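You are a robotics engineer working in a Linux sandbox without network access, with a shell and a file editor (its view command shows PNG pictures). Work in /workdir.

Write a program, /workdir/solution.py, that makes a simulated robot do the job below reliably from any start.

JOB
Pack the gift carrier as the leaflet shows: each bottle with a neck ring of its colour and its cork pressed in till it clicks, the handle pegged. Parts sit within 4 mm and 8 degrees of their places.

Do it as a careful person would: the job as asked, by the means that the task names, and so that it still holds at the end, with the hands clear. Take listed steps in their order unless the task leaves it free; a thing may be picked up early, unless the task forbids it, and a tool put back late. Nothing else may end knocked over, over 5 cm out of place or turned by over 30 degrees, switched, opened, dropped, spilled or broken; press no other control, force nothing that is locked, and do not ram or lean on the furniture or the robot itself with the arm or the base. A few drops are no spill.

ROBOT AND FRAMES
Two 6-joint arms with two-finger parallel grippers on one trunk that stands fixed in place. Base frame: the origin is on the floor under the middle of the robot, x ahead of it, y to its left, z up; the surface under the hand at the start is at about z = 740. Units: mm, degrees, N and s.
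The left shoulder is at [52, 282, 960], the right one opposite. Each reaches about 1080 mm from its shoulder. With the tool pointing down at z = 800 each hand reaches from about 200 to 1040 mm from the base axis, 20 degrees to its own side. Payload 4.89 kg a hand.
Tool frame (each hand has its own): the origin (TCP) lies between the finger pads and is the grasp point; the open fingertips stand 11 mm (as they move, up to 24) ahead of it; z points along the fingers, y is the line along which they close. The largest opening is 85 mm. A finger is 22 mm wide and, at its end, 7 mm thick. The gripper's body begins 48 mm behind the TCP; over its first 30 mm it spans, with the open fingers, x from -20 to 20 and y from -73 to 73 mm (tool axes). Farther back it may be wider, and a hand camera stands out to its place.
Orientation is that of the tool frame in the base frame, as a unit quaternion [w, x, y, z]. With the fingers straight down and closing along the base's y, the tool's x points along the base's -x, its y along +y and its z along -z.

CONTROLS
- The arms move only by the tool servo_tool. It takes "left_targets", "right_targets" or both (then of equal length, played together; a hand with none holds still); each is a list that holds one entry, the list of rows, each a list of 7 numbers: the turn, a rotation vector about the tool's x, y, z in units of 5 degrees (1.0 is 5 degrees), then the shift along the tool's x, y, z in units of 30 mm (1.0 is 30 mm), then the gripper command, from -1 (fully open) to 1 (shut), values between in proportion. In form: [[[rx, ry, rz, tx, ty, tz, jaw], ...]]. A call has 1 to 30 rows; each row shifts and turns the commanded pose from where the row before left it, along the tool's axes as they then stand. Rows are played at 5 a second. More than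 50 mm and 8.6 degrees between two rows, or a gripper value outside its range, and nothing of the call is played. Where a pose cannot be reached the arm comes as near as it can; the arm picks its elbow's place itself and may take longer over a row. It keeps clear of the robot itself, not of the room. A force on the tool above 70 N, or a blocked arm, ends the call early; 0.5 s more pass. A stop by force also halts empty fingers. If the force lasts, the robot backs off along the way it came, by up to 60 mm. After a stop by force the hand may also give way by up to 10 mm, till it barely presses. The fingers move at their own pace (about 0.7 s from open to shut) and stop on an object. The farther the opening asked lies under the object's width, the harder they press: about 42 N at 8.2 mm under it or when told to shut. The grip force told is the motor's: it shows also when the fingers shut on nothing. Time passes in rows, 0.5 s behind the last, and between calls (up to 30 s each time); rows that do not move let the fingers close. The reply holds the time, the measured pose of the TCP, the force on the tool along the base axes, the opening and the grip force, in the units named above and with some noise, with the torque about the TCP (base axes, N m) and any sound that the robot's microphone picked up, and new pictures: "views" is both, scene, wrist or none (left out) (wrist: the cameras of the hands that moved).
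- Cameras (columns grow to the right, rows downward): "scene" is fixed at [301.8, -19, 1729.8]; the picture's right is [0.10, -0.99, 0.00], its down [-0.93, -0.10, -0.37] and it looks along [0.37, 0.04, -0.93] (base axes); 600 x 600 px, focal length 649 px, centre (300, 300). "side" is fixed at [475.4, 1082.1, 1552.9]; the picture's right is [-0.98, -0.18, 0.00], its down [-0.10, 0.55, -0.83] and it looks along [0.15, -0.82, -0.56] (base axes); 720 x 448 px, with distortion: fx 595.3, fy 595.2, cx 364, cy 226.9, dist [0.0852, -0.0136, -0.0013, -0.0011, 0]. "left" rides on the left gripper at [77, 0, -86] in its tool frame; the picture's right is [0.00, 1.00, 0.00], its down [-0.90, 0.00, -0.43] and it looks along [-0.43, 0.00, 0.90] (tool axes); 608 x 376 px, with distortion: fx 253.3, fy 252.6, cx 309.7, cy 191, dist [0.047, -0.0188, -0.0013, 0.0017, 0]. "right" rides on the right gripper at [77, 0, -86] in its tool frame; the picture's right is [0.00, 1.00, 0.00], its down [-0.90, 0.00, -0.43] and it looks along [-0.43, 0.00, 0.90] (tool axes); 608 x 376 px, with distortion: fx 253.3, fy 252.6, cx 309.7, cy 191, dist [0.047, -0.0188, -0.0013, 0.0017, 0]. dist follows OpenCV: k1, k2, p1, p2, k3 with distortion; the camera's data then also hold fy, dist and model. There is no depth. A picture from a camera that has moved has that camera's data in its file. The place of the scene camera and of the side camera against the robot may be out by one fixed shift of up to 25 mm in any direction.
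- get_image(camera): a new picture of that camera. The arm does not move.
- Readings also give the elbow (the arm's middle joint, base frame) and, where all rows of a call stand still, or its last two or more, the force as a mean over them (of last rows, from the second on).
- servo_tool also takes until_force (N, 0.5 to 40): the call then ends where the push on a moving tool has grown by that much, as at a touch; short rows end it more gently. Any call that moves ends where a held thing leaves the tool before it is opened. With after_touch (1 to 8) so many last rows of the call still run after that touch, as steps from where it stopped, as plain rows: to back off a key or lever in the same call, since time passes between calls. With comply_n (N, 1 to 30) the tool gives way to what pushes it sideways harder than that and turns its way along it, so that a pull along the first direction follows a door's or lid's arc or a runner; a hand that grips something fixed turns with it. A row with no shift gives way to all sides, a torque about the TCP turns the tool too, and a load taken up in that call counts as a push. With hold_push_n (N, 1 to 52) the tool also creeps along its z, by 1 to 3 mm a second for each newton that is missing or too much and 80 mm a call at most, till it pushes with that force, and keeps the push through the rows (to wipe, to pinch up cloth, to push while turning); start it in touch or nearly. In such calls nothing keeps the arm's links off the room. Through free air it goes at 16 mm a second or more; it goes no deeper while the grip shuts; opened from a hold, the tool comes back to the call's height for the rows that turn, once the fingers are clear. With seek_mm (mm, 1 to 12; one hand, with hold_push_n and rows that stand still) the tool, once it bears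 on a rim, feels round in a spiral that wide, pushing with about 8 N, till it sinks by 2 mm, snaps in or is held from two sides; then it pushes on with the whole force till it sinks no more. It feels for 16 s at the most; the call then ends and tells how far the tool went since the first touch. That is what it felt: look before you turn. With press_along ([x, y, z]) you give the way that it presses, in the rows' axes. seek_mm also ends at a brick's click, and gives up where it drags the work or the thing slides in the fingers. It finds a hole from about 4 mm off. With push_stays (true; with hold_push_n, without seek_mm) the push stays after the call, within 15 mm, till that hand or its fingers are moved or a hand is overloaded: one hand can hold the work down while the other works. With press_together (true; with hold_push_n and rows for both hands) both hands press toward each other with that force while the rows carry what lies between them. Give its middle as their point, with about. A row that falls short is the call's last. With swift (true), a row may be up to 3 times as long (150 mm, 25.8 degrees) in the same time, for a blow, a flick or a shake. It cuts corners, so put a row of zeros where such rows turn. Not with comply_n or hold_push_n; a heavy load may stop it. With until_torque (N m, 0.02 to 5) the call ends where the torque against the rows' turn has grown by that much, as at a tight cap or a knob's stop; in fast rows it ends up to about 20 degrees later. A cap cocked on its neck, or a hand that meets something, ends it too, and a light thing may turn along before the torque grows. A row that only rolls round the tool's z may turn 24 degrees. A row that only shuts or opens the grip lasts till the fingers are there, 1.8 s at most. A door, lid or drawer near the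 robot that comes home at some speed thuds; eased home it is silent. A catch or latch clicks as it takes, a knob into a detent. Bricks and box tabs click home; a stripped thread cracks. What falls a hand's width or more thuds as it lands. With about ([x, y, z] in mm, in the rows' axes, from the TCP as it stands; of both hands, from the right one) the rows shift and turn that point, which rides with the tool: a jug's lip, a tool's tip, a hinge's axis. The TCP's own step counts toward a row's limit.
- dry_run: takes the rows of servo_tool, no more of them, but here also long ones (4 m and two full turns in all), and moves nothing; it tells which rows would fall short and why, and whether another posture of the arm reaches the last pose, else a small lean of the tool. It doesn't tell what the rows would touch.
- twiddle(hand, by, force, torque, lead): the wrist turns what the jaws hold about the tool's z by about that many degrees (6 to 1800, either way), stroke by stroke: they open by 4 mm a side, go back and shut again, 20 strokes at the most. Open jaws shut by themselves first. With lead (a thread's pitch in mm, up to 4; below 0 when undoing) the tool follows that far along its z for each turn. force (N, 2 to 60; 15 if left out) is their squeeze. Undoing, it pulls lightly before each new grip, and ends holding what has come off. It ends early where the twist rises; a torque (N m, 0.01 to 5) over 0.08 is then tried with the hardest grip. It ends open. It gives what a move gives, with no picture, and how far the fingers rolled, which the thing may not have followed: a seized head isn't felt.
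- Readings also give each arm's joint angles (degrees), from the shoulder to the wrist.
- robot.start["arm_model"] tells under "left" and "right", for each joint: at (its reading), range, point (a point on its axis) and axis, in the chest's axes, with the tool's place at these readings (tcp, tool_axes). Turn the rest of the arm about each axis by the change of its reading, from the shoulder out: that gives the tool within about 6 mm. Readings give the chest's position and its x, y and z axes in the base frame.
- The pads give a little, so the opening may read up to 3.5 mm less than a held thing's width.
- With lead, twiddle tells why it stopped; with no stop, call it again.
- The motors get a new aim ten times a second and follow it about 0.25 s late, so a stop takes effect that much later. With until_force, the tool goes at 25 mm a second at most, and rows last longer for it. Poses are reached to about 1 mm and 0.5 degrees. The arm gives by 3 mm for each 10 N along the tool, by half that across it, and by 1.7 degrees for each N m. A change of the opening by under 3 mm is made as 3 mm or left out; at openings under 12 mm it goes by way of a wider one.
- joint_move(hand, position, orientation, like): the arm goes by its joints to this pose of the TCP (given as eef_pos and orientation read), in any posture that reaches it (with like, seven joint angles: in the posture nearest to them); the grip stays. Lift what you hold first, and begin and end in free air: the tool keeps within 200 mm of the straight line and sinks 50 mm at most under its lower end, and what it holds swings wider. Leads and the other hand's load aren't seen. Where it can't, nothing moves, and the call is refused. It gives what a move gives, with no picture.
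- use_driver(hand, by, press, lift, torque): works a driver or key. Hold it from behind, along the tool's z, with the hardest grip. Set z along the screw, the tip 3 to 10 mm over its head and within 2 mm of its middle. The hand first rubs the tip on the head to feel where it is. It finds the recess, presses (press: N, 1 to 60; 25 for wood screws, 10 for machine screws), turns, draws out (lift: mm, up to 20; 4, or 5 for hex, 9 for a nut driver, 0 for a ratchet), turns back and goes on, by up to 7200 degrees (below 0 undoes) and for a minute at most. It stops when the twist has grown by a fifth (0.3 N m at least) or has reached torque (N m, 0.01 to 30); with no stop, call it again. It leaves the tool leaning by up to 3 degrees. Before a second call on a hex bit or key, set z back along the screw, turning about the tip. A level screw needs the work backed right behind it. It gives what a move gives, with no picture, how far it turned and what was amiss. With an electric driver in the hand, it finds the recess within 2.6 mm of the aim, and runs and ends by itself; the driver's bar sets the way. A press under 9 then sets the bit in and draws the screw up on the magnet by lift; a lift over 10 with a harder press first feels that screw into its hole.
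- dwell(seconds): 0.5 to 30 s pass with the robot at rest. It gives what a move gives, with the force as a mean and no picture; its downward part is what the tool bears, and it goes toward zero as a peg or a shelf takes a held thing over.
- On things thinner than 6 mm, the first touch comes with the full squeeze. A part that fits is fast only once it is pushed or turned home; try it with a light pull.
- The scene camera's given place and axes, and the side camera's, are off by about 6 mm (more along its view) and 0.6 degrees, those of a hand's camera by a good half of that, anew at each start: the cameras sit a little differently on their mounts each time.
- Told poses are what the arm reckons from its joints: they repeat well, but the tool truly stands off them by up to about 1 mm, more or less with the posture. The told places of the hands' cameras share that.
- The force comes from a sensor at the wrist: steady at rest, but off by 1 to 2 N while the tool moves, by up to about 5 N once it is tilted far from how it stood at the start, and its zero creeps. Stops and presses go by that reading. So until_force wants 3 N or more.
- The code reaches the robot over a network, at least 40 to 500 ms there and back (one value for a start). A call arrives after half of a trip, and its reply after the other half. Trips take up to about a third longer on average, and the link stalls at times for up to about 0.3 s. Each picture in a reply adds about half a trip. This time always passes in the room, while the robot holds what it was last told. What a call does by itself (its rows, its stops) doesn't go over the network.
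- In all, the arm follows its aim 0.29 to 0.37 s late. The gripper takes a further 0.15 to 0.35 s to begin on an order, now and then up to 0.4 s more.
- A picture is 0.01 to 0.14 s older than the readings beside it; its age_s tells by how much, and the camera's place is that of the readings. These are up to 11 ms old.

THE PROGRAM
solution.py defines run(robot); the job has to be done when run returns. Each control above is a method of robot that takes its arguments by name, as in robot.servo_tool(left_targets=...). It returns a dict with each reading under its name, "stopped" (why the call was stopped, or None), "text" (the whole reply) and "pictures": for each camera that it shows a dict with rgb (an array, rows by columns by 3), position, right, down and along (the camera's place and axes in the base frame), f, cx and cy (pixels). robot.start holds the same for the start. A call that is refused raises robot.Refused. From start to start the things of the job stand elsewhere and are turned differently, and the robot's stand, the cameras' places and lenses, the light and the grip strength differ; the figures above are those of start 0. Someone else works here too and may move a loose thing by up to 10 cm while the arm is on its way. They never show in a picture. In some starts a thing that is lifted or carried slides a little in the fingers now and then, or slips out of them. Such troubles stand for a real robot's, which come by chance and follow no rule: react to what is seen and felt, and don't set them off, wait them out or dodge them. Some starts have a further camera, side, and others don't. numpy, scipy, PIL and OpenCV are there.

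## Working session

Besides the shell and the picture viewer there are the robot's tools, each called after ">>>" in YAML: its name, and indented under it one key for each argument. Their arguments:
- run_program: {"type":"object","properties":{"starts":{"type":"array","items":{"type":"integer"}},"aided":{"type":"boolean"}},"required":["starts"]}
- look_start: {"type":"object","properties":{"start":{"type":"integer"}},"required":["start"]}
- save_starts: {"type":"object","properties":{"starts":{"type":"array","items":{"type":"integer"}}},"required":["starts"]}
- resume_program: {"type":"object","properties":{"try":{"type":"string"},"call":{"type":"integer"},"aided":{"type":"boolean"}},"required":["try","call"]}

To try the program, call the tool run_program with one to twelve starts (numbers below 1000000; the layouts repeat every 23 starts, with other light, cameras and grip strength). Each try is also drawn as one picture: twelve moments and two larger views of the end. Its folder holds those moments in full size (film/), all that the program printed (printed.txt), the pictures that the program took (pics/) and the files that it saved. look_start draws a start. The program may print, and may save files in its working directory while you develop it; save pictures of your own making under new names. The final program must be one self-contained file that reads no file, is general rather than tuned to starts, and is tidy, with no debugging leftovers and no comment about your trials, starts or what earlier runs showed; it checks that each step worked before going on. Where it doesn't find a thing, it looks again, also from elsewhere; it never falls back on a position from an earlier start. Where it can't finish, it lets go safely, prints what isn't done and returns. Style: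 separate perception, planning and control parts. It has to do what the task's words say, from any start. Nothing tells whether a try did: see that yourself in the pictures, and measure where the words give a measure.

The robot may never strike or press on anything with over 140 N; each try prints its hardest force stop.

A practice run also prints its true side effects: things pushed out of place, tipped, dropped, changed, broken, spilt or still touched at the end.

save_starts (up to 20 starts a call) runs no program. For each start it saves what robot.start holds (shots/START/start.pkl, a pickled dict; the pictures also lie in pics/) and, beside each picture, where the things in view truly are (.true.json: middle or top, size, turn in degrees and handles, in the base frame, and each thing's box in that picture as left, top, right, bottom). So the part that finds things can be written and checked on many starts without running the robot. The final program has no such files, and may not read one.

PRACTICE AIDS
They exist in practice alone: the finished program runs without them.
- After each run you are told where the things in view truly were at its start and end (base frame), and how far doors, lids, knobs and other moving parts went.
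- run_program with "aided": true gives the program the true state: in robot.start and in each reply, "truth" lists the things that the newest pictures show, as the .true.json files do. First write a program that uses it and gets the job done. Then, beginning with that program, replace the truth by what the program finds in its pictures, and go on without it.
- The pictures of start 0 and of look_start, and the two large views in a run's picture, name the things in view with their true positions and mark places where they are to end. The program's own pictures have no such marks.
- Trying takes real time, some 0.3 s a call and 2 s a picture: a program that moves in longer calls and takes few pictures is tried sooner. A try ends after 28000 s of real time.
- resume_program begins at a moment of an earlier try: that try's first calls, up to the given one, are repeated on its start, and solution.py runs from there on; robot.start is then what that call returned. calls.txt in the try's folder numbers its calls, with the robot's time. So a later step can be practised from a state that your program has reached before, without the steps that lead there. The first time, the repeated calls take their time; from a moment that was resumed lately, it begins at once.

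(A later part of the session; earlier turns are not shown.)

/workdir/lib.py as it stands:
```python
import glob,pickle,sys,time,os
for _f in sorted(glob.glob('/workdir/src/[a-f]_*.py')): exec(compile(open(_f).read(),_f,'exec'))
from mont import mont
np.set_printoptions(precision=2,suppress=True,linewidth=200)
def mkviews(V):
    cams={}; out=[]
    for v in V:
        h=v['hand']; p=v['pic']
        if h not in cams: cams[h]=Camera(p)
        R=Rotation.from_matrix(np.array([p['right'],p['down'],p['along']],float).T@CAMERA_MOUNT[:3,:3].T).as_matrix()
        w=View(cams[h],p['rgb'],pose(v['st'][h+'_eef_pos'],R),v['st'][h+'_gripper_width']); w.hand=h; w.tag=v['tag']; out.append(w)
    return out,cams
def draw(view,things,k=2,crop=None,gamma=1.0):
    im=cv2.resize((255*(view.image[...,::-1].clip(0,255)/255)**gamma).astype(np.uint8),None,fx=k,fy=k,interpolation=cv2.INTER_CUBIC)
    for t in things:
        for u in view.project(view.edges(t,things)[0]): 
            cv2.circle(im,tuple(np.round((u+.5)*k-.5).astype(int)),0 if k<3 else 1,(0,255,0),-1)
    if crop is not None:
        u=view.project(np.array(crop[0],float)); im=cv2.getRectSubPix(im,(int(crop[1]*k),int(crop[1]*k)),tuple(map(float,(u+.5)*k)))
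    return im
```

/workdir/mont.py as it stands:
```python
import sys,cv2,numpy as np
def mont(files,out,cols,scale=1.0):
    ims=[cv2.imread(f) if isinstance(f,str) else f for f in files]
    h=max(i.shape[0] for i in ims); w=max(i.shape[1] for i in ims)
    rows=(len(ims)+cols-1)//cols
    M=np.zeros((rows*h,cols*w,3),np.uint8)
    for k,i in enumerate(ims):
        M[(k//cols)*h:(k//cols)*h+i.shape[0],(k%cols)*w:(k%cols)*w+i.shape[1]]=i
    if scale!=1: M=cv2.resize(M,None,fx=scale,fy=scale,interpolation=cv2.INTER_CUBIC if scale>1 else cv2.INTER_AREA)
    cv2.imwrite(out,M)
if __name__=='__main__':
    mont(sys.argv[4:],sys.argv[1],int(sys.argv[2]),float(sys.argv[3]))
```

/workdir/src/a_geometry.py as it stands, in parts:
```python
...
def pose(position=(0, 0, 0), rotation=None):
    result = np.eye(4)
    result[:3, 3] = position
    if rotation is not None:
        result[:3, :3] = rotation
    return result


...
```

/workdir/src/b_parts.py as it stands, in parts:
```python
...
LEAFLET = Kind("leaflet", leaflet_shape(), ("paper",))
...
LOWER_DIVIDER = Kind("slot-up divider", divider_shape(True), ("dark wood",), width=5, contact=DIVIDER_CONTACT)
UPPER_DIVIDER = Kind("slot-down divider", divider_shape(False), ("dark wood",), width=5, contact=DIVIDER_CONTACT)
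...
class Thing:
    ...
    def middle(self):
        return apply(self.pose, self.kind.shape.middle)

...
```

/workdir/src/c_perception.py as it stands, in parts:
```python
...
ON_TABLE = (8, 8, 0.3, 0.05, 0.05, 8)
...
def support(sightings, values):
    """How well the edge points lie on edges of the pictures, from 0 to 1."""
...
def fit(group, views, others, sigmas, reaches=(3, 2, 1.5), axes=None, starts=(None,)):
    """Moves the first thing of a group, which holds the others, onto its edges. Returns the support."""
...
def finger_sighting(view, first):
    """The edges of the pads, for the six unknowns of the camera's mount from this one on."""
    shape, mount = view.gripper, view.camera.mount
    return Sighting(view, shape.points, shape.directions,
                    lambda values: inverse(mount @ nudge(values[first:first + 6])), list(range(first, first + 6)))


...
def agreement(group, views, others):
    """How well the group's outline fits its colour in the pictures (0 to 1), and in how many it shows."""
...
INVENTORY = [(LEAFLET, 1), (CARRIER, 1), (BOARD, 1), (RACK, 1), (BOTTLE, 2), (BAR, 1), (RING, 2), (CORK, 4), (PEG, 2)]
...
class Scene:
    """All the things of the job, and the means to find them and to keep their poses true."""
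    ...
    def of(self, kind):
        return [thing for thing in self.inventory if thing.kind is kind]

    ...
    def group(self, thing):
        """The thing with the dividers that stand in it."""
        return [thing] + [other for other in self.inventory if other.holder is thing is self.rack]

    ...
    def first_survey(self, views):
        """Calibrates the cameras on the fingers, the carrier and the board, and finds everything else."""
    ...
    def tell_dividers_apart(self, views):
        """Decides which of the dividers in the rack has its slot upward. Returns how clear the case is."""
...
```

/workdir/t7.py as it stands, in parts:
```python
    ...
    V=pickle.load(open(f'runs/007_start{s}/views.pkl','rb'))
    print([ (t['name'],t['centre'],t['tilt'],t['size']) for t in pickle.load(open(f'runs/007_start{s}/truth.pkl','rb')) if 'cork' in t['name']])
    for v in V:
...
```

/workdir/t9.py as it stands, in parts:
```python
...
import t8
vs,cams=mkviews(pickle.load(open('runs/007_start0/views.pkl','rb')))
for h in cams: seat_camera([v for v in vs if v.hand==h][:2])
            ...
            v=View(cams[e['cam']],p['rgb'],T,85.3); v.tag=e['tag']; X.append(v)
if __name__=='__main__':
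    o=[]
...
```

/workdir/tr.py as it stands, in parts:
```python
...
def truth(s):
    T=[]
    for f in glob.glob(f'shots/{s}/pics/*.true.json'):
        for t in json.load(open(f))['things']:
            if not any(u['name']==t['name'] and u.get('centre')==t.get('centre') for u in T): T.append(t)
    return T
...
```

>>> run_program:
  starts: [6,8,9,10,11,12,16,21,22]
  aided: true

```text
start 6: the program ran to its end; ended at 75 s after 32 calls; force stops 0; side effects: none; picture: runs/010_start6/film.png
truly, at the start (base frame, mm): bottle carrier middle [795.0, 5.0, 828.0], turned -89.0 degrees; slotted divider middle [639.0, 178.0, 772.0], turned -106.0 degrees; slotted divider middle [681.0, 166.0, 772.0], turned -106.0 degrees; small sloe gin bottle middle [677.0, 289.0, 800.0], turned 26.0 degrees; neck ring middle [864.0, 114.0, 746.0], turned 123.0 degrees; small sloe gin bottle middle [908.0, -34.0, 800.0], turned -180.0 degrees; neck ring middle [605.0, -165.0, 746.0], turned -180.0 degrees; small elderflower bottle middle [670.0, 31.0, 800.0], turned -83.0 degrees; neck ring middle [937.0, -102.0, 746.0], turned -20.0 degrees; small elderflower bottle middle [812.0, 179.0, 800.0], turned -71.0 degrees; neck ring middle [940.0, -258.0, 746.0], turned 156.0 degrees; handle bar middle [861.0, -197.0, 746.0], turned -79.0 degrees; brass peg middle [618.0, -5.0, 754.0], turned 10.0 degrees; brass peg middle [926.0, -172.0, 754.0], turned -19.0 degrees; cork stopper middle [560.0, 42.0, 753.0], turned -1.0 degrees; cork stopper middle [627.0, -242.0, 753.0], turned 20.0 degrees
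truly, at the end (base frame, mm): bottle carrier middle [795.0, 5.0, 828.0], turned -89.0 degrees; slotted divider middle [639.0, 178.0, 772.0], turned -106.0 degrees; slotted divider middle [681.0, 166.0, 772.0], turned -106.0 degrees; small sloe gin bottle middle [677.0, 289.0, 800.0], turned 26.0 degrees; neck ring middle [864.0, 114.0, 746.0], turned 123.0 degrees; small sloe gin bottle middle [908.0, -34.0, 800.0], turned -180.0 degrees; neck ring middle [605.0, -165.0, 746.0], turned -180.0 degrees; small elderflower bottle middle [670.0, 31.0, 800.0], turned -83.0 degrees; neck ring middle [937.0, -102.0, 746.0], turned -20.0 degrees; small elderflower bottle middle [812.0, 179.0, 800.0], turned -71.0 degrees; neck ring middle [940.0, -258.0, 746.0], turned 156.0 degrees; handle bar middle [861.0, -197.0, 746.0], turned -79.0 degrees; brass peg middle [618.0, -5.0, 754.0], turned 10.0 degrees; brass peg middle [926.0, -172.0, 754.0], turned -19.0 degrees; cork stopper middle [560.0, 42.0, 753.0], turned -1.0 degrees; cork stopper middle [627.0, -242.0, 753.0], turned 20.0 degrees

start 8: the program ran to its end; ended at 82 s after 32 calls; force stops 0; side effects: none; picture: runs/010_start8/film.png
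truly, at the start (base frame, mm): bottle carrier middle [807.0, 7.0, 828.0], turned -92.0 degrees; slotted divider middle [646.0, 137.0, 772.0], turned -95.0 degrees; slotted divider middle [690.0, 134.0, 772.0], turned -95.0 degrees; small sloe gin bottle middle [681.0, 2.0, 800.0], turned 59.0 degrees; neck ring middle [773.0, 178.0, 746.0], turned -137.0 degrees; small sloe gin bottle middle [553.0, 114.0, 800.0], turned 75.0 degrees; neck ring middle [941.0, -216.0, 746.0], turned -51.0 degrees; small elderflower bottle middle [617.0, 272.0, 800.0], turned -170.0 degrees; neck ring middle [687.0, -78.0, 746.0], turned 114.0 degrees; small elderflower bottle middle [879.0, 131.0, 800.0], turned 150.0 degrees; neck ring middle [862.0, -218.0, 746.0], turned -89.0 degrees; handle bar middle [976.0, 14.0, 746.0], turned -74.0 degrees; brass peg middle [926.0, -144.0, 754.0], turned -104.0 degrees; brass peg middle [911.0, -40.0, 754.0], turned -137.0 degrees; cork stopper middle [884.0, -94.0, 753.0], turned 23.0 degrees; cork stopper middle [870.0, -168.0, 753.0], turned 36.0 degrees
truly, at the end (base frame, mm): bottle carrier middle [807.0, 7.0, 828.0], turned -92.0 degrees; slotted divider middle [646.0, 137.0, 772.0], turned -95.0 degrees; slotted divider middle [690.0, 134.0, 772.0], turned -95.0 degrees; small sloe gin bottle middle [681.0, 2.0, 800.0], turned 59.0 degrees; neck ring middle [773.0, 178.0, 746.0], turned -137.0 degrees; small sloe gin bottle middle [553.0, 114.0, 800.0], turned 75.0 degrees; neck ring middle [941.0, -216.0, 746.0], turned -51.0 degrees; small elderflower bottle middle [617.0, 272.0, 800.0], turned -170.0 degrees; neck ring middle [687.0, -78.0, 746.0], turned 114.0 degrees; small elderflower bottle middle [879.0, 131.0, 800.0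], turned 150.0 degrees; neck ring middle [862.0, -218.0, 746.0], turned -89.0 degrees; handle bar middle [976.0, 14.0, 746.0], turned -74.0 degrees; brass peg middle [926.0, -144.0, 754.0], turned -104.0 degrees; brass peg middle [911.0, -40.0, 754.0], turned -137.0 degrees; cork stopper middle [884.0, -94.0, 753.0], turned 23.0 degrees; cork stopper middle [870.0, -168.0, 753.0], turned 36.0 degrees

start 9: the program ran to its end; ended at 81 s after 32 calls; force stops 0; side effects: none; picture: runs/010_start9/film.png
truly, at the start (base frame, mm): bottle carrier middle [836.0, 35.0, 828.0], turned -91.0 degrees; slotted divider middle [699.0, 217.0, 772.0], turned -103.0 degrees; slotted divider middle [742.0, 207.0, 772.0], turned -103.0 degrees; small sloe gin bottle middle [867.0, 155.0, 800.0], turned 111.0 degrees; neck ring middle [589.0, -94.0, 746.0], turned -142.0 degrees; small sloe gin bottle middle [730.0, -32.0, 800.0], turned -37.0 degrees; neck ring middle [913.0, -190.0, 746.0], turned -136.0 degrees; small elderflower bottle middle [601.0, 239.0, 800.0], turned 89.0 degrees; neck ring middle [715.0, -286.0, 746.0], turned -6.0 degrees; small elderflower bottle middle [799.0, 339.0, 800.0], turned 72.0 degrees; neck ring middle [741.0, 86.0, 746.0], turned -57.0 degrees; handle bar middle [926.0, 65.0, 746.0], turned 92.0 degrees; brass peg middle [679.0, -171.0, 754.0], turned 79.0 degrees; brass peg middle [990.0, -81.0, 754.0], turned -52.0 degrees; cork stopper middle [757.0, -166.0, 753.0], turned 166.0 degrees; cork stopper middle [1085.0, -162.0, 753.0], turned 160.0 degrees
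truly, at the end (base frame, mm): bottle carrier middle [836.0, 35.0, 828.0], turned -91.0 degrees; slotted divider middle [699.0, 217.0, 772.0], turned -103.0 degrees; slotted divider middle [742.0, 207.0, 772.0], turned -103.0 degrees; small sloe gin bottle middle [867.0, 155.0, 800.0], turned 111.0 degrees; neck ring middle [589.0, -94.0, 746.0], turned -142.0 degrees; small sloe gin bottle middle [730.0, -32.0, 800.0], turned -37.0 degrees; neck ring middle [913.0, -190.0, 746.0], turned -136.0 degrees; small elderflower bottle middle [601.0, 239.0, 800.0], turned 89.0 degrees; neck ring middle [715.0, -286.0, 746.0], turned -6.0 degrees; small elderflower bottle middle [799.0, 339.0, 800.0], turned 72.0 degrees; neck ring middle [741.0, 86.0, 746.0], turned -57.0 degrees; handle bar middle [926.0, 65.0, 746.0], turned 92.0 degrees; brass peg middle [679.0, -171.0, 754.0], turned 79.0 degrees; brass peg middle [990.0, -81.0, 754.0], turned -52.0 degrees; cork stopper middle [757.0, -166.0, 753.0], turned 166.0 degrees; cork stopper middle [1085.0, -162.0, 753.0], turned 160.0 degrees

start 10: the program ran to its end; ended at 75 s after 32 calls; force stops 0; side effects: none; picture: runs/010_start10/film.png
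truly, at the start (base frame, mm): bottle carrier middle [892.0, 118.0, 828.0], turned 178.0 degrees; slotted divider middle [736.0, 201.0, 772.0], turned -103.0 degrees; slotted divider middle [779.0, 192.0, 772.0], turned -103.0 degrees; small sloe gin bottle middle [851.0, 14.0, 800.0], turned 107.0 degrees; neck ring middle [667.0, -115.0, 746.0], turned 126.0 degrees; small sloe gin bottle middle [631.0, 67.0, 800.0], turned -58.0 degrees; neck ring middle [762.0, 10.0, 746.0], turned 39.0 degrees; small elderflower bottle middle [960.0, 4.0, 800.0], turned 130.0 degrees; neck ring middle [803.0, -344.0, 746.0], turned 168.0 degrees; small elderflower bottle middle [659.0, 255.0, 800.0], turned -155.0 degrees; neck ring middle [569.0, -183.0, 746.0], turned -142.0 degrees; handle bar middle [923.0, -156.0, 746.0], turned -87.0 degrees; brass peg middle [517.0, -88.0, 754.0], turned 88.0 degrees; brass peg middle [920.0, -49.0, 754.0], turned 16.0 degrees; cork stopper middle [980.0, -120.0, 753.0], turned 67.0 degrees; cork stopper middle [744.0, -108.0, 753.0], turned 120.0 degrees
truly, at the end (base frame, mm): bottle carrier middle [892.0, 118.0, 828.0], turned 178.0 degrees; slotted divider middle [736.0, 201.0, 772.0], turned -103.0 degrees; slotted divider middle [779.0, 192.0, 772.0], turned -103.0 degrees; small sloe gin bottle middle [851.0, 14.0, 800.0], turned 107.0 degrees; neck ring middle [667.0, -115.0, 746.0], turned 126.0 degrees; small sloe gin bottle middle [631.0, 67.0, 800.0], turned -58.0 degrees; neck ring middle [762.0, 10.0, 746.0], turned 39.0 degrees; small elderflower bottle middle [960.0, 4.0, 800.0], turned 130.0 degrees; neck ring middle [803.0, -344.0, 746.0], turned 168.0 degrees; small elderflower bottle middle [659.0, 255.0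, 800.0], turned -155.0 degrees; neck ring middle [569.0, -183.0, 746.0], turned -142.0 degrees; handle bar middle [923.0, -156.0, 746.0], turned -87.0 degrees; brass peg middle [517.0, -88.0, 754.0], turned 88.0 degrees; brass peg middle [920.0, -49.0, 754.0], turned 16.0 degrees; cork stopper middle [980.0, -120.0, 753.0], turned 67.0 degrees; cork stopper middle [744.0, -108.0, 753.0], turned 120.0 degrees

start 11: the program ran to its end; ended at 76 s after 32 calls; force stops 0; side effects: none; picture: runs/010_start11/film.png
truly, at the start (base frame, mm): bottle carrier middle [594.0, 55.0, 828.0], turned -47.0 degrees; slotted divider middle [607.0, 237.0, 772.0], turned -95.0 degrees; slotted divider middle [651.0, 234.0, 772.0], turned -95.0 degrees; small sloe gin bottle middle [422.0, -27.0, 800.0], turned -72.0 degrees; neck ring middle [339.0, -41.0, 746.0], turned 22.0 degrees; small sloe gin bottle middle [749.0, 93.0, 800.0], turned 120.0 degrees; neck ring middle [519.0, 174.0, 746.0], turned -83.0 degrees; small elderflower bottle middle [440.0, 231.0, 800.0], turned -91.0 degrees; neck ring middle [522.0, -124.0, 746.0], turned -147.0 degrees; small elderflower bottle middle [736.0, 316.0, 800.0], turned 108.0 degrees; neck ring middle [382.0, -181.0, 746.0], turned 142.0 degrees; handle bar middle [715.0, -232.0, 746.0], turned 91.0 degrees; brass peg middle [486.0, 20.0, 754.0], turned -20.0 degrees; brass peg middle [547.0, -276.0, 754.0], turned 128.0 degrees; cork stopper middle [522.0, -226.0, 753.0], turned 139.0 degrees; cork stopper middle [602.0, -278.0, 753.0], turned -74.0 degrees
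truly, at the end (base frame, mm): bottle carrier middle [594.0, 55.0, 828.0], turned -47.0 degrees; slotted divider middle [607.0, 237.0, 772.0], turned -95.0 degrees; slotted divider middle [651.0, 234.0, 772.0], turned -95.0 degrees; small sloe gin bottle middle [422.0, -27.0, 800.0], turned -72.0 degrees; neck ring middle [339.0, -41.0, 746.0], turned 22.0 degrees; small sloe gin bottle middle [749.0, 93.0, 800.0], turned 120.0 degrees; neck ring middle [519.0, 174.0, 746.0], turned -83.0 degrees; small elderflower bottle middle [440.0, 231.0, 800.0], turned -91.0 degrees; neck ring middle [522.0, -124.0, 746.0], turned -147.0 degrees; small elderflower bottle middle [736.0, 316.0, 800.0], turned 108.0 degrees; neck ring middle [382.0, -181.0, 746.0], turned 142.0 degrees; handle bar middle [715.0, -232.0, 746.0], turned 91.0 degrees; brass peg middle [486.0, 20.0, 754.0], turned -20.0 degrees; brass peg middle [547.0, -276.0, 754.0], turned 128.0 degrees; cork stopper middle [522.0, -226.0, 753.0], turned 139.0 degrees; cork stopper middle [602.0, -278.0, 753.0], turned -74.0 degrees

start 12: the program ran to its end; ended at 81 s after 32 calls; force stops 0; side effects: none; picture: runs/010_start12/film.png
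truly, at the start (base frame, mm): bottle carrier middle [774.0, 89.0, 828.0], turned -100.0 degrees; slotted divider middle [588.0, 235.0, 772.0], turned -75.0 degrees; slotted divider middle [630.0, 246.0, 772.0], turned -75.0 degrees; small sloe gin bottle middle [776.0, 268.0, 800.0], turned 88.0 degrees; neck ring middle [550.0, -54.0, 746.0], turned -77.0 degrees; small sloe gin bottle middle [795.0, 382.0, 800.0], turned 79.0 degrees; neck ring middle [622.0, -71.0, 746.0], turned -156.0 degrees; small elderflower bottle middle [612.0, 112.0, 800.0], turned 27.0 degrees; neck ring middle [583.0, 40.0, 746.0], turned 39.0 degrees; small elderflower bottle middle [889.0, 82.0, 800.0], turned 39.0 degrees; neck ring middle [471.0, -60.0, 746.0], turned 40.0 degrees; handle bar middle [967.0, -162.0, 746.0], turned -27.0 degrees; brass peg middle [877.0, 7.0, 754.0], turned 178.0 degrees; brass peg middle [642.0, -129.0, 754.0], turned 141.0 degrees; cork stopper middle [499.0, 109.0, 753.0], turned -87.0 degrees; cork stopper middle [693.0, 204.0, 753.0], turned 80.0 degrees
truly, at the end (base frame, mm): bottle carrier middle [774.0, 89.0, 828.0], turned -100.0 degrees; slotted divider middle [588.0, 235.0, 772.0], turned -75.0 degrees; slotted divider middle [630.0, 246.0, 772.0], turned -75.0 degrees; small sloe gin bottle middle [776.0, 268.0, 800.0], turned 88.0 degrees; neck ring middle [550.0, -54.0, 746.0], turned -77.0 degrees; small sloe gin bottle middle [795.0, 382.0, 800.0], turned 79.0 degrees; neck ring middle [622.0, -71.0, 746.0], turned -156.0 degrees; small elderflower bottle middle [612.0, 112.0, 800.0], turned 27.0 degrees; neck ring middle [583.0, 40.0, 746.0], turned 39.0 degrees; small elderflower bottle middle [889.0, 82.0, 800.0], turned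 39.0 degrees; neck ring middle [471.0, -60.0, 746.0], turned 40.0 degrees; handle bar middle [967.0, -162.0, 746.0], turned -27.0 degrees; brass peg middle [877.0, 7.0, 754.0], turned 178.0 degrees; brass peg middle [642.0, -129.0, 754.0], turned 141.0 degrees; cork stopper middle [499.0, 109.0, 753.0], turned -87.0 degrees; cork stopper middle [693.0, 204.0, 753.0], turned 80.0 degrees

start 16: the program ran to its end; ended at 75 s after 32 calls; force stops 0; side effects: none; picture: runs/010_start16/film.png
truly, at the start (base frame, mm): bottle carrier middle [844.0, 222.0, 828.0], turned -99.0 degrees; slotted divider middle [815.0, 385.0, 772.0], turned -83.0 degrees; slotted divider middle [858.0, 391.0, 772.0], turned -83.0 degrees; small sloe gin bottle middle [547.0, 262.0, 800.0], turned -139.0 degrees; neck ring middle [633.0, 96.0, 746.0], turned 89.0 degrees; small sloe gin bottle middle [956.0, 327.0, 800.0], turned -166.0 degrees; neck ring middle [680.0, 195.0, 746.0], turned 136.0 degrees; small elderflower bottle middle [978.0, 180.0, 800.0], turned -178.0 degrees; neck ring middle [692.0, -20.0, 746.0], turned -159.0 degrees; small elderflower bottle middle [622.0, 445.0, 800.0], turned 144.0 degrees; neck ring middle [745.0, 345.0, 746.0], turned 5.0 degrees; handle bar middle [964.0, -25.0, 746.0], turned 153.0 degrees; brass peg middle [911.0, 126.0, 754.0], turned 165.0 degrees; brass peg middle [726.0, 25.0, 754.0], turned -75.0 degrees; cork stopper middle [716.0, 123.0, 753.0], turned -180.0 degrees; cork stopper middle [954.0, 110.0, 753.0], turned 40.0 degrees
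truly, at the end (base frame, mm): bottle carrier middle [844.0, 222.0, 828.0], turned -99.0 degrees; slotted divider middle [815.0, 385.0, 772.0], turned -83.0 degrees; slotted divider middle [858.0, 391.0, 772.0], turned -83.0 degrees; small sloe gin bottle middle [547.0, 262.0, 800.0], turned -139.0 degrees; neck ring middle [633.0, 96.0, 746.0], turned 89.0 degrees; small sloe gin bottle middle [956.0, 327.0, 800.0], turned -166.0 degrees; neck ring middle [680.0, 195.0, 746.0], turned 136.0 degrees; small elderflower bottle middle [978.0, 180.0, 800.0], turned -178.0 degrees; neck ring middle [692.0, -20.0, 746.0], turned -159.0 degrees; small elderflower bottle middle [622.0, 445.0, 800.0], turned 144.0 degrees; neck ring middle [745.0, 345.0, 746.0], turned 5.0 degrees; handle bar middle [964.0, -25.0, 746.0], turned 153.0 degrees; brass peg middle [911.0, 126.0, 754.0], turned 165.0 degrees; brass peg middle [726.0, 25.0, 754.0], turned -75.0 degrees; cork stopper middle [716.0, 123.0, 753.0], turned -180.0 degrees; cork stopper middle [954.0, 110.0, 753.0], turned 40.0 degrees

start 21: the program ran to its end; ended at 77 s after 32 calls; force stops 0; side effects: none; picture: runs/010_start21/film.png
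truly, at the start (base frame, mm): bottle carrier middle [826.0, 67.0, 828.0], turned -115.0 degrees; slotted divider middle [634.0, 209.0, 772.0], turned -79.0 degrees; slotted divider middle [677.0, 217.0, 772.0], turned -79.0 degrees; small sloe gin bottle middle [591.0, 110.0, 800.0], turned -82.0 degrees; neck ring middle [664.0, 346.0, 746.0], turned 163.0 degrees; small sloe gin bottle middle [905.0, 313.0, 800.0], turned 25.0 degrees; neck ring middle [922.0, -173.0, 746.0], turned -48.0 degrees; small elderflower bottle middle [639.0, 26.0, 800.0], turned 16.0 degrees; neck ring middle [770.0, -305.0, 746.0], turned -27.0 degrees; small elderflower bottle middle [851.0, 207.0, 800.0], turned 145.0 degrees; neck ring middle [968.0, -90.0, 746.0], turned 6.0 degrees; handle bar middle [855.0, -149.0, 746.0], turned 90.0 degrees; brass peg middle [958.0, 45.0, 754.0], turned 97.0 degrees; brass peg middle [601.0, -119.0, 754.0], turned -26.0 degrees; cork stopper middle [506.0, 139.0, 753.0], turned -125.0 degrees; cork stopper middle [622.0, -171.0, 753.0], turned 80.0 degrees
truly, at the end (base frame, mm): bottle carrier middle [826.0, 67.0, 828.0], turned -115.0 degrees; slotted divider middle [634.0, 209.0, 772.0], turned -79.0 degrees; slotted divider middle [677.0, 217.0, 772.0], turned -79.0 degrees; small sloe gin bottle middle [591.0, 110.0, 800.0], turned -82.0 degrees; neck ring middle [664.0, 346.0, 746.0], turned 163.0 degrees; small sloe gin bottle middle [905.0, 313.0, 800.0], turned 25.0 degrees; neck ring middle [922.0, -173.0, 746.0], turned -48.0 degrees; small elderflower bottle middle [639.0, 26.0, 800.0], turned 16.0 degrees; neck ring middle [770.0, -305.0, 746.0], turned -27.0 degrees; small elderflower bottle middle [851.0, 207.0, 800.0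], turned 145.0 degrees; neck ring middle [968.0, -90.0, 746.0], turned 6.0 degrees; handle bar middle [855.0, -149.0, 746.0], turned 90.0 degrees; brass peg middle [958.0, 45.0, 754.0], turned 97.0 degrees; brass peg middle [601.0, -119.0, 754.0], turned -26.0 degrees; cork stopper middle [506.0, 139.0, 753.0], turned -125.0 degrees; cork stopper middle [622.0, -171.0, 753.0], turned 80.0 degrees

start 22: the program ran to its end; ended at 77 s after 32 calls; force stops 0; side effects: none; picture: runs/010_start22/film.png
truly, at the start (base frame, mm): bottle carrier middle [834.0, 109.0, 828.0], turned 37.0 degrees; slotted divider middle [712.0, 293.0, 772.0], turned -94.0 degrees; slotted divider middle [756.0, 289.0, 772.0], turned -94.0 degrees; small sloe gin bottle middle [829.0, 360.0, 800.0], turned -116.0 degrees; neck ring middle [961.0, -45.0, 746.0], turned 124.0 degrees; small sloe gin bottle middle [708.0, 148.0, 800.0], turned 176.0 degrees; neck ring middle [641.0, 232.0, 746.0], turned 105.0 degrees; small elderflower bottle middle [958.0, 334.0, 800.0], turned -60.0 degrees; neck ring middle [690.0, -23.0, 746.0], turned -144.0 degrees; small elderflower bottle middle [890.0, 258.0, 800.0], turned -41.0 degrees; neck ring middle [968.0, 66.0, 746.0], turned -91.0 degrees; handle bar middle [971.0, -187.0, 746.0], turned -64.0 degrees; brass peg middle [896.0, 326.0, 754.0], turned -20.0 degrees; brass peg middle [886.0, -35.0, 754.0], turned -90.0 degrees; cork stopper middle [616.0, -149.0, 753.0], turned -105.0 degrees; cork stopper middle [637.0, 180.0, 753.0], turned -81.0 degrees
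truly, at the end (base frame, mm): bottle carrier middle [834.0, 109.0, 828.0], turned 37.0 degrees; slotted divider middle [712.0, 293.0, 772.0], turned -94.0 degrees; slotted divider middle [756.0, 289.0, 772.0], turned -94.0 degrees; small sloe gin bottle middle [829.0, 360.0, 800.0], turned -116.0 degrees; neck ring middle [961.0, -45.0, 746.0], turned 124.0 degrees; small sloe gin bottle middle [708.0, 148.0, 800.0], turned 176.0 degrees; neck ring middle [641.0, 232.0, 746.0], turned 105.0 degrees; small elderflower bottle middle [958.0, 334.0, 800.0], turned -60.0 degrees; neck ring middle [690.0, -23.0, 746.0], turned -144.0 degrees; small elderflower bottle middle [890.0, 258.0, 800.0], turned -41.0 degrees; neck ring middle [968.0, 66.0, 746.0], turned -91.0 degrees; handle bar middle [971.0, -187.0, 746.0], turned -64.0 degrees; brass peg middle [896.0, 326.0, 754.0], turned -20.0 degrees; brass peg middle [886.0, -35.0, 754.0], turned -90.0 degrees; cork stopper middle [616.0, -149.0, 753.0], turned -105.0 degrees; cork stopper middle [637.0, 180.0, 753.0], turned -81.0 degrees
```

```bash
cd /workdir && cat > t8.py <<'E'
from lib import *
from multiprocessing import Pool
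cv2.setNumThreads(1)
def path(s): return sorted(glob.glob(f'runs/0*_start{s}/truth.pkl'))[-1][:-10] if s not in(5,) else 'runs/007_start5'
def dump(sc): return [(t.kind.name,t.colour,None if t.seat is None else t.seat,None if t.holder is None else sc.inventory.index(t.holder)) for t in sc.inventory]
def load(s):
    sc=Scene()
    for t,(k,c,seat,h) in zip(sc.inventory,pickle.load(open(f'scenes/{s}.pkl','rb'))): t.seat=seat; t.holder=None if h is None else sc.inventory[h]
    return sc
def run(s):
    vs,cams=mkviews([v for v in pickle.load(open(path(s)+'/views.pkl','rb')) if v['tag']=='survey'])
    T=pickle.load(open(path(s)+'/truth.pkl','rb')) or []
    t0=time.time(); sc=Scene(); sc.first_survey(vs); m=sc.tell_dividers_apart(vs) if sc.rack.is_found else 0
    out=f'{s:2d} {time.time()-t0:.0f}s miss {[str(t) for t in sc.missing]} div {m:.2f} {"near" if sc.of(LOWER_DIVIDER)[0].middle[0]<sc.of(UPPER_DIVIDER)[0].middle[0] else "FAR"}'
    out+=' fing '+' '.join('%.2f'%support([finger_sighting(v,0) for v in vs if v.camera is c],np.zeros(6)) for c in cams.values())
    if T:
        e=[min(np.linalg.norm(np.array(u['centre'][:2])-t.middle[:2]) for t in sc.things) for u in T]; out+=f' err max {max(e):.1f} {T[int(np.argmax(e))]["name"][-8:]}'
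    out+=' |'
    for k,_ in INVENTORY:
        A=[(agreement(sc.group(t),vs,sc.things),t) for t in sc.of(k) if t.is_found]
        if A: out+=f' {k.name[:3]} {min(a[0][0] for a in A):.2f}/{min(a[0][1] for a in A):.0f}'+''.join('' if t.pose[2,2]>.9 else 'L' if t.pose[2,2]>-.5 else 'U' for a,t in A)
    out+=' E %.2f %.2f'%tuple(fit([t],vs,sc.things,ON_TABLE,(1.5,)) for t in (sc.carrier,sc.of(LEAFLET)[0]) if t.is_found) if sc.of(LEAFLET)[0].is_found else ''
    os.makedirs('scenes',exist_ok=True); pickle.dump(dump(sc),open(f'scenes/{s}.pkl','wb'))
    cv2.imwrite(f'scenes/{s}.png',np.hstack([draw(vs[i],sc.things,1) for i in (2,len(vs)//2-1,len(vs)//2+2)]))
    return out
if __name__=='__main__':
    with Pool(2) as p:
        for o in p.imap(run,[int(a) for a in sys.argv[1:]] or range(23)): print(o,flush=True)
E
OMP_NUM_THREADS=1 OPENBLAS_NUM_THREADS=1 python3 t8.py
```

```text
 0 24s miss [] div 0.13 near fing 0.92 0.94 err max 4.3 n bottle | lea 0.83/4 car 0.97/7 boa 0.97/7 rac 0.96/5 bot 0.53/3 han 0.85/5 rin 0.90/4 cor 0.70/3U peg 0.60/4 E 0.80 0.33
 1 28s miss ['peg'] div 0.10 near fing 0.88 0.93 | lea 0.77/6 car 0.97/11 boa 0.97/10 rac 0.98/6 bot 0.58/5 han 0.84/9 rin 0.83/6 cor 0.72/5 peg 0.73/8 E 0.76 0.34
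 2 26s miss [] div 0.10 near fing 0.94 0.94 err max 1.5 n bottle | lea 0.82/1 car 0.96/7 boa 0.97/8 rac 0.96/6 bot 0.59/1 han 0.77/7 rin 0.90/6 cor 0.71/3 peg 0.60/6 E 0.85 0.31
 3 26s miss ['leaflet'] div 0.08 near fing 0.94 0.94 err max 1.2  divider | car 0.97/6 boa 0.97/9 rac 0.97/6 bot 0.58/3 han 0.85/8 rin 0.93/4 cor 0.66/5 peg 0.76/7
 4 25s miss [] div 0.09 near fing 0.90 0.86 err max 1.7 rass peg | lea 0.74/1 car 0.96/7 boa 0.97/6 rac 0.96/7 bot 0.62/2 han 0.77/5 rin 0.85/6 cor 0.66/5L peg 0.58/5 E 0.72 0.10
 5 23s miss [] div 0.13 near fing 0.93 0.94 err max 1.5 n bottle | lea 0.75/1 car 0.98/7 boa 0.97/7 rac 0.98/6 bot 0.64/3 han 0.85/4 rin 0.91/4 cor 0.76/5L peg 0.72/3 E 0.83 0.28
 6 27s miss [] div 0.11 near fing 0.90 0.94 err max 1.4 ndle bar | lea 0.82/6 car 0.97/12 boa 0.97/8 rac 0.97/9 bot 0.59/7 han 0.85/8 rin 0.88/6 cor 0.73/6 peg 0.67/8 E 0.75 0.26
 7 23s miss [] div 0.08 near fing 0.86 0.94 err max 1.3  stopper | lea 0.85/3 car 0.95/7 boa 0.97/9 rac 0.95/6 bot 0.66/3 han 0.81/8 rin 0.84/3 cor 0.66/5 peg 0.70/5 E 0.76 0.50
 8 26s miss [] div 0.11 near fing 0.94 0.93 err max 1.6 eck ring | lea 0.84/5 car 0.97/12 boa 0.97/9 rac 0.97/9 bot 0.63/5 han 0.81/10 rin 0.91/6 cor 0.72/5 peg 0.69/10 E 0.82 0.49
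 9 26s miss [] div 0.12 near fing 0.94 0.95 err max 1.0 r bottle | lea 0.76/6 car 0.97/10 boa 0.97/9 rac 0.96/8 bot 0.67/6 han 0.83/6 rin 0.90/6 cor 0.76/7 peg 0.61/7 E 0.75 0.22
10 29s miss [] div 0.06 near fing 0.93 0.95 err max 1.5 eck ring | lea 0.84/5 car 0.96/9 boa 0.97/11 rac 0.96/8 bot 0.57/7 han 0.79/11 rin 0.88/6 cor 0.72/9 peg 0.61/6 E 0.80 0.37
11 28s miss [] div 0.10 near fing 0.93 0.94 err max 1.6 r bottle | lea 0.72/9 car 0.96/7 boa 0.97/9 rac 0.96/7 bot 0.52/5 han 0.87/9 rin 0.88/3 cor 0.73/5 peg 0.70/5 E 0.76 0.10
12 29s miss [] div 0.17 near fing 0.93 0.94 err max 1.6 n bottle | lea 0.83/5 car 0.97/11 boa 0.97/11 rac 0.96/7 bot 0.64/6 han 0.84/9 rin 0.91/6 cor 0.74/5 peg 0.71/6 E 0.84 0.33
13 29s miss [] div 0.09 near fing 0.92 0.93 | lea 0.86/4 car 0.97/6 boa 0.97/14 rac 0.96/8 bot 0.56/6 han 0.84/11 rin 0.89/6 cor 0.69/8 peg 0.68/5 E 0.74 0.43
14 27s miss ['peg'] div 0.11 near fing 0.95 0.94 | lea 0.75/5 car 0.96/11 boa 0.97/10 rac 0.97/8 bot 0.56/6 han 0.83/10 rin 0.89/5 cor 0.69/7 peg 0.63/6 E 0.83 0.15
15 27s miss [] div 0.11 near fing 0.86 0.93 | lea 0.83/5 car 0.96/10 boa 0.97/11 rac 0.96/8 bot 0.65/4 han 0.82/9 rin 0.89/6 cor 0.67/6 peg 0.71/7 E 0.71 0.25
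16 28s miss ['leaflet'] div 0.17 near fing 0.92 0.92 err max 1.9  stopper | car 0.95/7 boa 0.97/13 rac 0.97/7 bot 0.55/4 han 0.80/11 rin 0.89/7 cor 0.73/8 peg 0.68/9
17 28s miss [] div 0.17 near fing 0.94 0.94 | lea 0.80/5 car 0.97/8 boa 0.97/10 rac 0.96/6 bot 0.70/4 han 0.83/11 rin 0.91/5 cor 0.75/5U peg 0.69/5 E 0.84 0.25
18 29s miss [] div 0.15 near fing 0.94 0.95 | lea 0.78/5 car 0.97/6 boa 0.97/13 rac 0.96/7 bot 0.57/3 han 0.80/13 rin 0.86/5 cor 0.74/7 peg 0.70/6 E 0.84 0.20
19 29s miss [] div 0.10 near fing 0.95 0.95 | lea 0.56/4 car 0.97/7 boa 0.95/13 rac 0.97/7 bot 0.57/3 han 0.82/8 rin 0.88/5 cor 0.71/6 peg 0.67/8 E 0.81 0.07
20 29s miss [] div 0.12 near fing 0.90 0.93 | lea 0.77/6 car 0.97/9 boa 0.97/13 rac 0.96/8 bot 0.61/5 han 0.85/9 rin 0.87/6 cor 0.71/5 peg 0.70/8 E 0.80 0.29
21 28s miss [] div 0.10 near fing 0.88 0.93 err max 2.0 n bottle | lea 0.83/6 car 0.97/11 boa 0.97/11 rac 0.96/8 bot 0.63/5 han 0.86/10 rin 0.86/7 cor 0.71/5 peg 0.68/6 E 0.73 0.29
22 29s miss [] div 0.12 near fing 0.94 0.94 err max 2.4 r bottle | lea 0.76/6 car 0.97/10 boa 0.96/12 rac 0.96/8 bot 0.63/4 han 0.81/9 rin 0.90/8 cor 0.76/6 peg 0.72/6 E 0.77 0.16
```

```bash
cd /workdir && ls -la . src dev && wc -l src/* && cat src/a_geometry.py
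```

```text
.:
total 160
drwxr-xr-x 10 agent agent  4096 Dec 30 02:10 .
drwxr-xr-x 22 root  root   4096 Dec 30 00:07 ..
drwxr-xr-x  2 agent agent  4096 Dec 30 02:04 dev
-rw-r--r--  1 agent agent  1136 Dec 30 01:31 lib.py
-rw-r--r--  1 agent agent   621 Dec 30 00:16 mont.py
drwxr-xr-x  2 agent agent  4096 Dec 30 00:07 pics
drwxr-xr-x 30 agent agent  4096 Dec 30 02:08 runs
drwxr-xr-x  2 agent agent  4096 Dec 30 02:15 scenes
drwxr-xr-x 42 agent agent  4096 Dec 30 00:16 shots
-rw-r--r--  1 agent agent 59893 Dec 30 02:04 solution.py
drwxr-xr-x  2 agent agent  4096 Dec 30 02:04 src
drwxr-xr-x  3 agent agent  4096 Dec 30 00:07 start0
-rw-r--r--  1 agent agent   726 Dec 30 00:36 t1.py
-rw-r--r--  1 agent agent  3072 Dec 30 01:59 t10.py
-rw-r--r--  1 agent agent  7392 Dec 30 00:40 t2.py
-rw-r--r--  1 agent agent  1471 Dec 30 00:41 t3.py
-rw-r--r--  1 agent agent  1619 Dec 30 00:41 t4.py
-rw-r--r--  1 agent agent  1079 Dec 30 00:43 t5.py
-rw-r--r--  1 agent agent  1215 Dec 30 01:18 t6.py
-rw-r--r--  1 agent agent   451 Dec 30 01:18 t7.py
-rw-r--r--  1 agent agent  2131 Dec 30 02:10 t8.py
-rw-r--r--  1 agent agent  1291 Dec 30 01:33 t9.py
-rw-r--r--  1 agent agent   693 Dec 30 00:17 tr.py
drwxr-xr-x  2 agent agent  4096 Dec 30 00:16 v
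-rw-r--r--  1 agent agent  1628 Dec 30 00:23 vl.py

dev:
total 40
drwxr-xr-x  2 agent agent 4096 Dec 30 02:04 .
drwxr-xr-x 10 agent agent 4096 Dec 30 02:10 ..
-rw-r--r--  1 agent agent 2774 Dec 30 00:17 base.py
-rw-r--r--  1 agent agent  866 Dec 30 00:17 e1.py
-rw-r--r--  1 agent agent 1396 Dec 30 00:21 e2.py
-rw-r--r--  1 agent agent 1086 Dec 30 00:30 e3.py
-rw-r--r--  1 agent agent  739 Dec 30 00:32 e4.py
-rw-r--r--  1 agent agent 1130 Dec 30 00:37 e5.py
-rw-r--r--  1 agent agent  715 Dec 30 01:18 e6.py
-rw-r--r--  1 agent agent  757 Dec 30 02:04 survey.py

src:
total 80
drwxr-xr-x  2 agent agent  4096 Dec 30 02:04 .
drwxr-xr-x 10 agent agent  4096 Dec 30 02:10 ..
-rw-r--r--  1 agent agent  6847 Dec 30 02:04 a_geometry.py
-rw-r--r--  1 agent agent  9815 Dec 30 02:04 b_parts.py
-rw-r--r--  1 agent agent 20575 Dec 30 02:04 c_perception.py
-rw-r--r--  1 agent agent 17468 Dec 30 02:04 d_planning.py
-rw-r--r--  1 agent agent  4431 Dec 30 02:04 e_control.py
  174 src/a_geometry.py
  204 src/b_parts.py
  399 src/c_perception.py
  350 src/d_planning.py
   86 src/e_control.py
 1213 total
"""Packs the gift carrier: two dividers, four bottles with rings and corks, the handle and its pegs.

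Parts of this file: geometry, part models, perception, planning, control, and the job itself.
Units are mm, degrees and N. A pose is a 4 x 4 matrix; unless said otherwise it is in the base frame.
"""
import itertools
from dataclasses import dataclass
from functools import cached_property, lru_cache

import cv2
import numpy as np
from scipy import ndimage
from scipy.spatial import ConvexHull
from scipy.spatial.transform import Rotation, Slerp

# ======================================================================================
# Geometry
# ======================================================================================

UP = np.array([0.0, 0.0, 1.0])


def pose(position=(0, 0, 0), rotation=None):
    result = np.eye(4)
    result[:3, 3] = position
    if rotation is not None:
        result[:3, :3] = rotation
    return result


def shift(x=0.0, y=0.0, z=0.0):
    return pose((x, y, z))


def turn(axis, degrees):
    i = "xyz".index(axis)
    j, k = (i + 1) % 3, (i + 2) % 3
    result = np.eye(4)
    result[j, j] = result[k, k] = np.cos(np.radians(degrees))
    result[k, j] = np.sin(np.radians(degrees))
    result[j, k] = -result[k, j]
    return result


def nudge(six):
    """The pose for a shift (three numbers) and a rotation vector in degrees (three more)."""
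    return pose(six[:3], cv2.Rodrigues(np.radians(np.asarray(six[3:6], float)))[0])


def inverse(frame):
    return pose(-frame[:3, :3].T @ frame[:3, 3], frame[:3, :3].T)


def apply(frame, points):
    return np.asarray(points, float) @ frame[:3, :3].T + frame[:3, 3]


def moved(frame, offset):
    return pose(frame[:3, 3] + offset, frame[:3, :3])


def rotation_vector(frame):
    return Rotation.from_matrix(frame[:3, :3]).as_rotvec(degrees=True)


def separation(a, b):
    """Distance and angle between two poses."""
    return np.linalg.norm(a[:3, 3] - b[:3, 3]), np.linalg.norm(rotation_vector(inverse(a) @ b))


def heading(vector):
    return float(np.degrees(np.arctan2(vector[1], vector[0])))


def wrap(degrees):
    return (degrees + 180.0) % 360.0 - 180.0


def unit(vectors):
    vectors = np.asarray(vectors, float)
    return vectors / np.maximum(np.linalg.norm(vectors, axis=-1, keepdims=True), 1e-9)


def circle(radius, z=0.0, count=24):
    angles = np.linspace(0, 2 * np.pi, count, endpoint=False)
    return np.stack([radius * np.cos(angles), radius * np.sin(angles), np.full(count, z)], axis=1)


class Convex:
    """A convex body, given by its corners."""

    def __init__(self, corners):
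        self.corners = np.asarray(corners, float)
        planes = np.unique(ConvexHull(self.corners).equations.round(5), axis=0)
        self.normals, self.offsets = planes[:, :3], planes[:, 3]
        self.middle = (self.corners.min(axis=0) + self.corners.max(axis=0)) / 2
        self.radius = np.linalg.norm(self.corners - self.middle, axis=1).max()

    def distance(self, points):
        """Never more than the true distance; below zero inside."""
        return (points @ self.normals.T + self.offsets).max(axis=-1)

    def hides(self, points, eye, margin=-0.35):
        """Which of the points lie behind the body, grown by the margin, as seen from the eye."""
        at_points = points @ self.normals.T + self.offsets - margin
        rate = (self.normals @ eye + self.offsets - margin) - at_points
        crossing = -at_points / np.where(np.abs(rate) < 1e-9, 1e-9, rate)
        enter = np.where(rate <= -1e-9, crossing, 0.0).max(axis=1)
        leave = np.where(rate > -1e-9, crossing, 1.0).min(axis=1)
        return np.maximum(enter, 0.0) < np.minimum(leave, 1.0)


def box(xs, ys, zs):
    return Convex(list(itertools.product(xs, ys, zs)))


def lathe(profile, count=16):
    return Convex(np.vstack([circle(radius, z, count) for radius, z in profile]))


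def samples_along(lines, spacing, end_gap=1.0):
    """Points and directions along polylines, leaving out their corners."""
    points, directions = [np.zeros((0, 3))], [np.zeros((0, 3))]
    for line in lines:
        line = np.asarray(line, float)
        for a, b in zip(line[:-1], line[1:]):
            span = np.linalg.norm(b - a) - 2 * end_gap
            count = max(1, int(round(span / spacing)))
            steps = end_gap + span * (np.arange(count) + 0.5) / count
            points.append(a + steps[:, None] * unit(b - a))
            directions.append(np.tile(unit(b - a), (count, 1)))
    return np.vstack(points), np.vstack(directions)


def wall_surface(profile, spacing):
    """Points and outward normals of a wall round the z axis, a row for each step up its profile (radius, z)."""
    points, directions = samples_along([[(radius, 0, z) for radius, z in profile]], spacing, 0.0)
    spins = Rotation.from_euler("z", np.arange(0, 360, 4)[:, None], degrees=True).as_matrix()
    return [np.einsum("sij,pj->psi", spins, vectors) for vectors in (points, np.cross((0, 1, 0), directions))]


class Shape:
    """A rigid thing: opaque convex bodies, solids (if more than those is in the way), and visible edges.

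    lines are straight edges; rims (radius, z) and walls (profiles of radius, z) lie round the z axis.
    """

    def __init__(self, bodies, lines=(), rims=(), walls=(), solids=None, spacing=3.0):
        self.bodies, self.solids = bodies, solids or bodies
        self.corners = np.vstack([body.corners for body in self.solids])
        self.middle = (self.corners.min(axis=0) + self.corners.max(axis=0)) / 2
        self.radius = np.linalg.norm(self.corners - self.middle, axis=1).max()
        self.walls = [wall_surface(profile, spacing) for profile in walls]
        self.points, self.directions = samples_along(lines, spacing)
        for radius, z in rims:
            points = circle(radius, z, max(12, int(2 * np.pi * radius / spacing)))
            self.points = np.vstack([self.points, points])
            self.directions = np.vstack([self.directions, unit(np.cross(UP, points))])

    def hides(self, points, eye, margin=-0.35):
        return np.any([body.hides(points, eye, margin) for body in self.bodies], axis=0)

    def edges(self, eye):
        """The edge points, and their directions, that can be seen from the eye."""
        points, directions = [self.points], [self.directions]
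        for surface, normals in self.walls:
            facing = ((eye - surface) * normals).sum(axis=2) > 0
            outline = facing != np.roll(facing, 1, axis=1)
            outline[1:, ::2] |= (facing[1:] != facing[:-1])[:, ::2]
            points.append(surface[outline])
            directions.append(unit(np.cross(normals[outline], eye - surface[outline])))
        points, directions = np.vstack(points), np.vstack(directions)
        seen = ~self.hides(points, eye)
        return points[seen], directions[seen]
```

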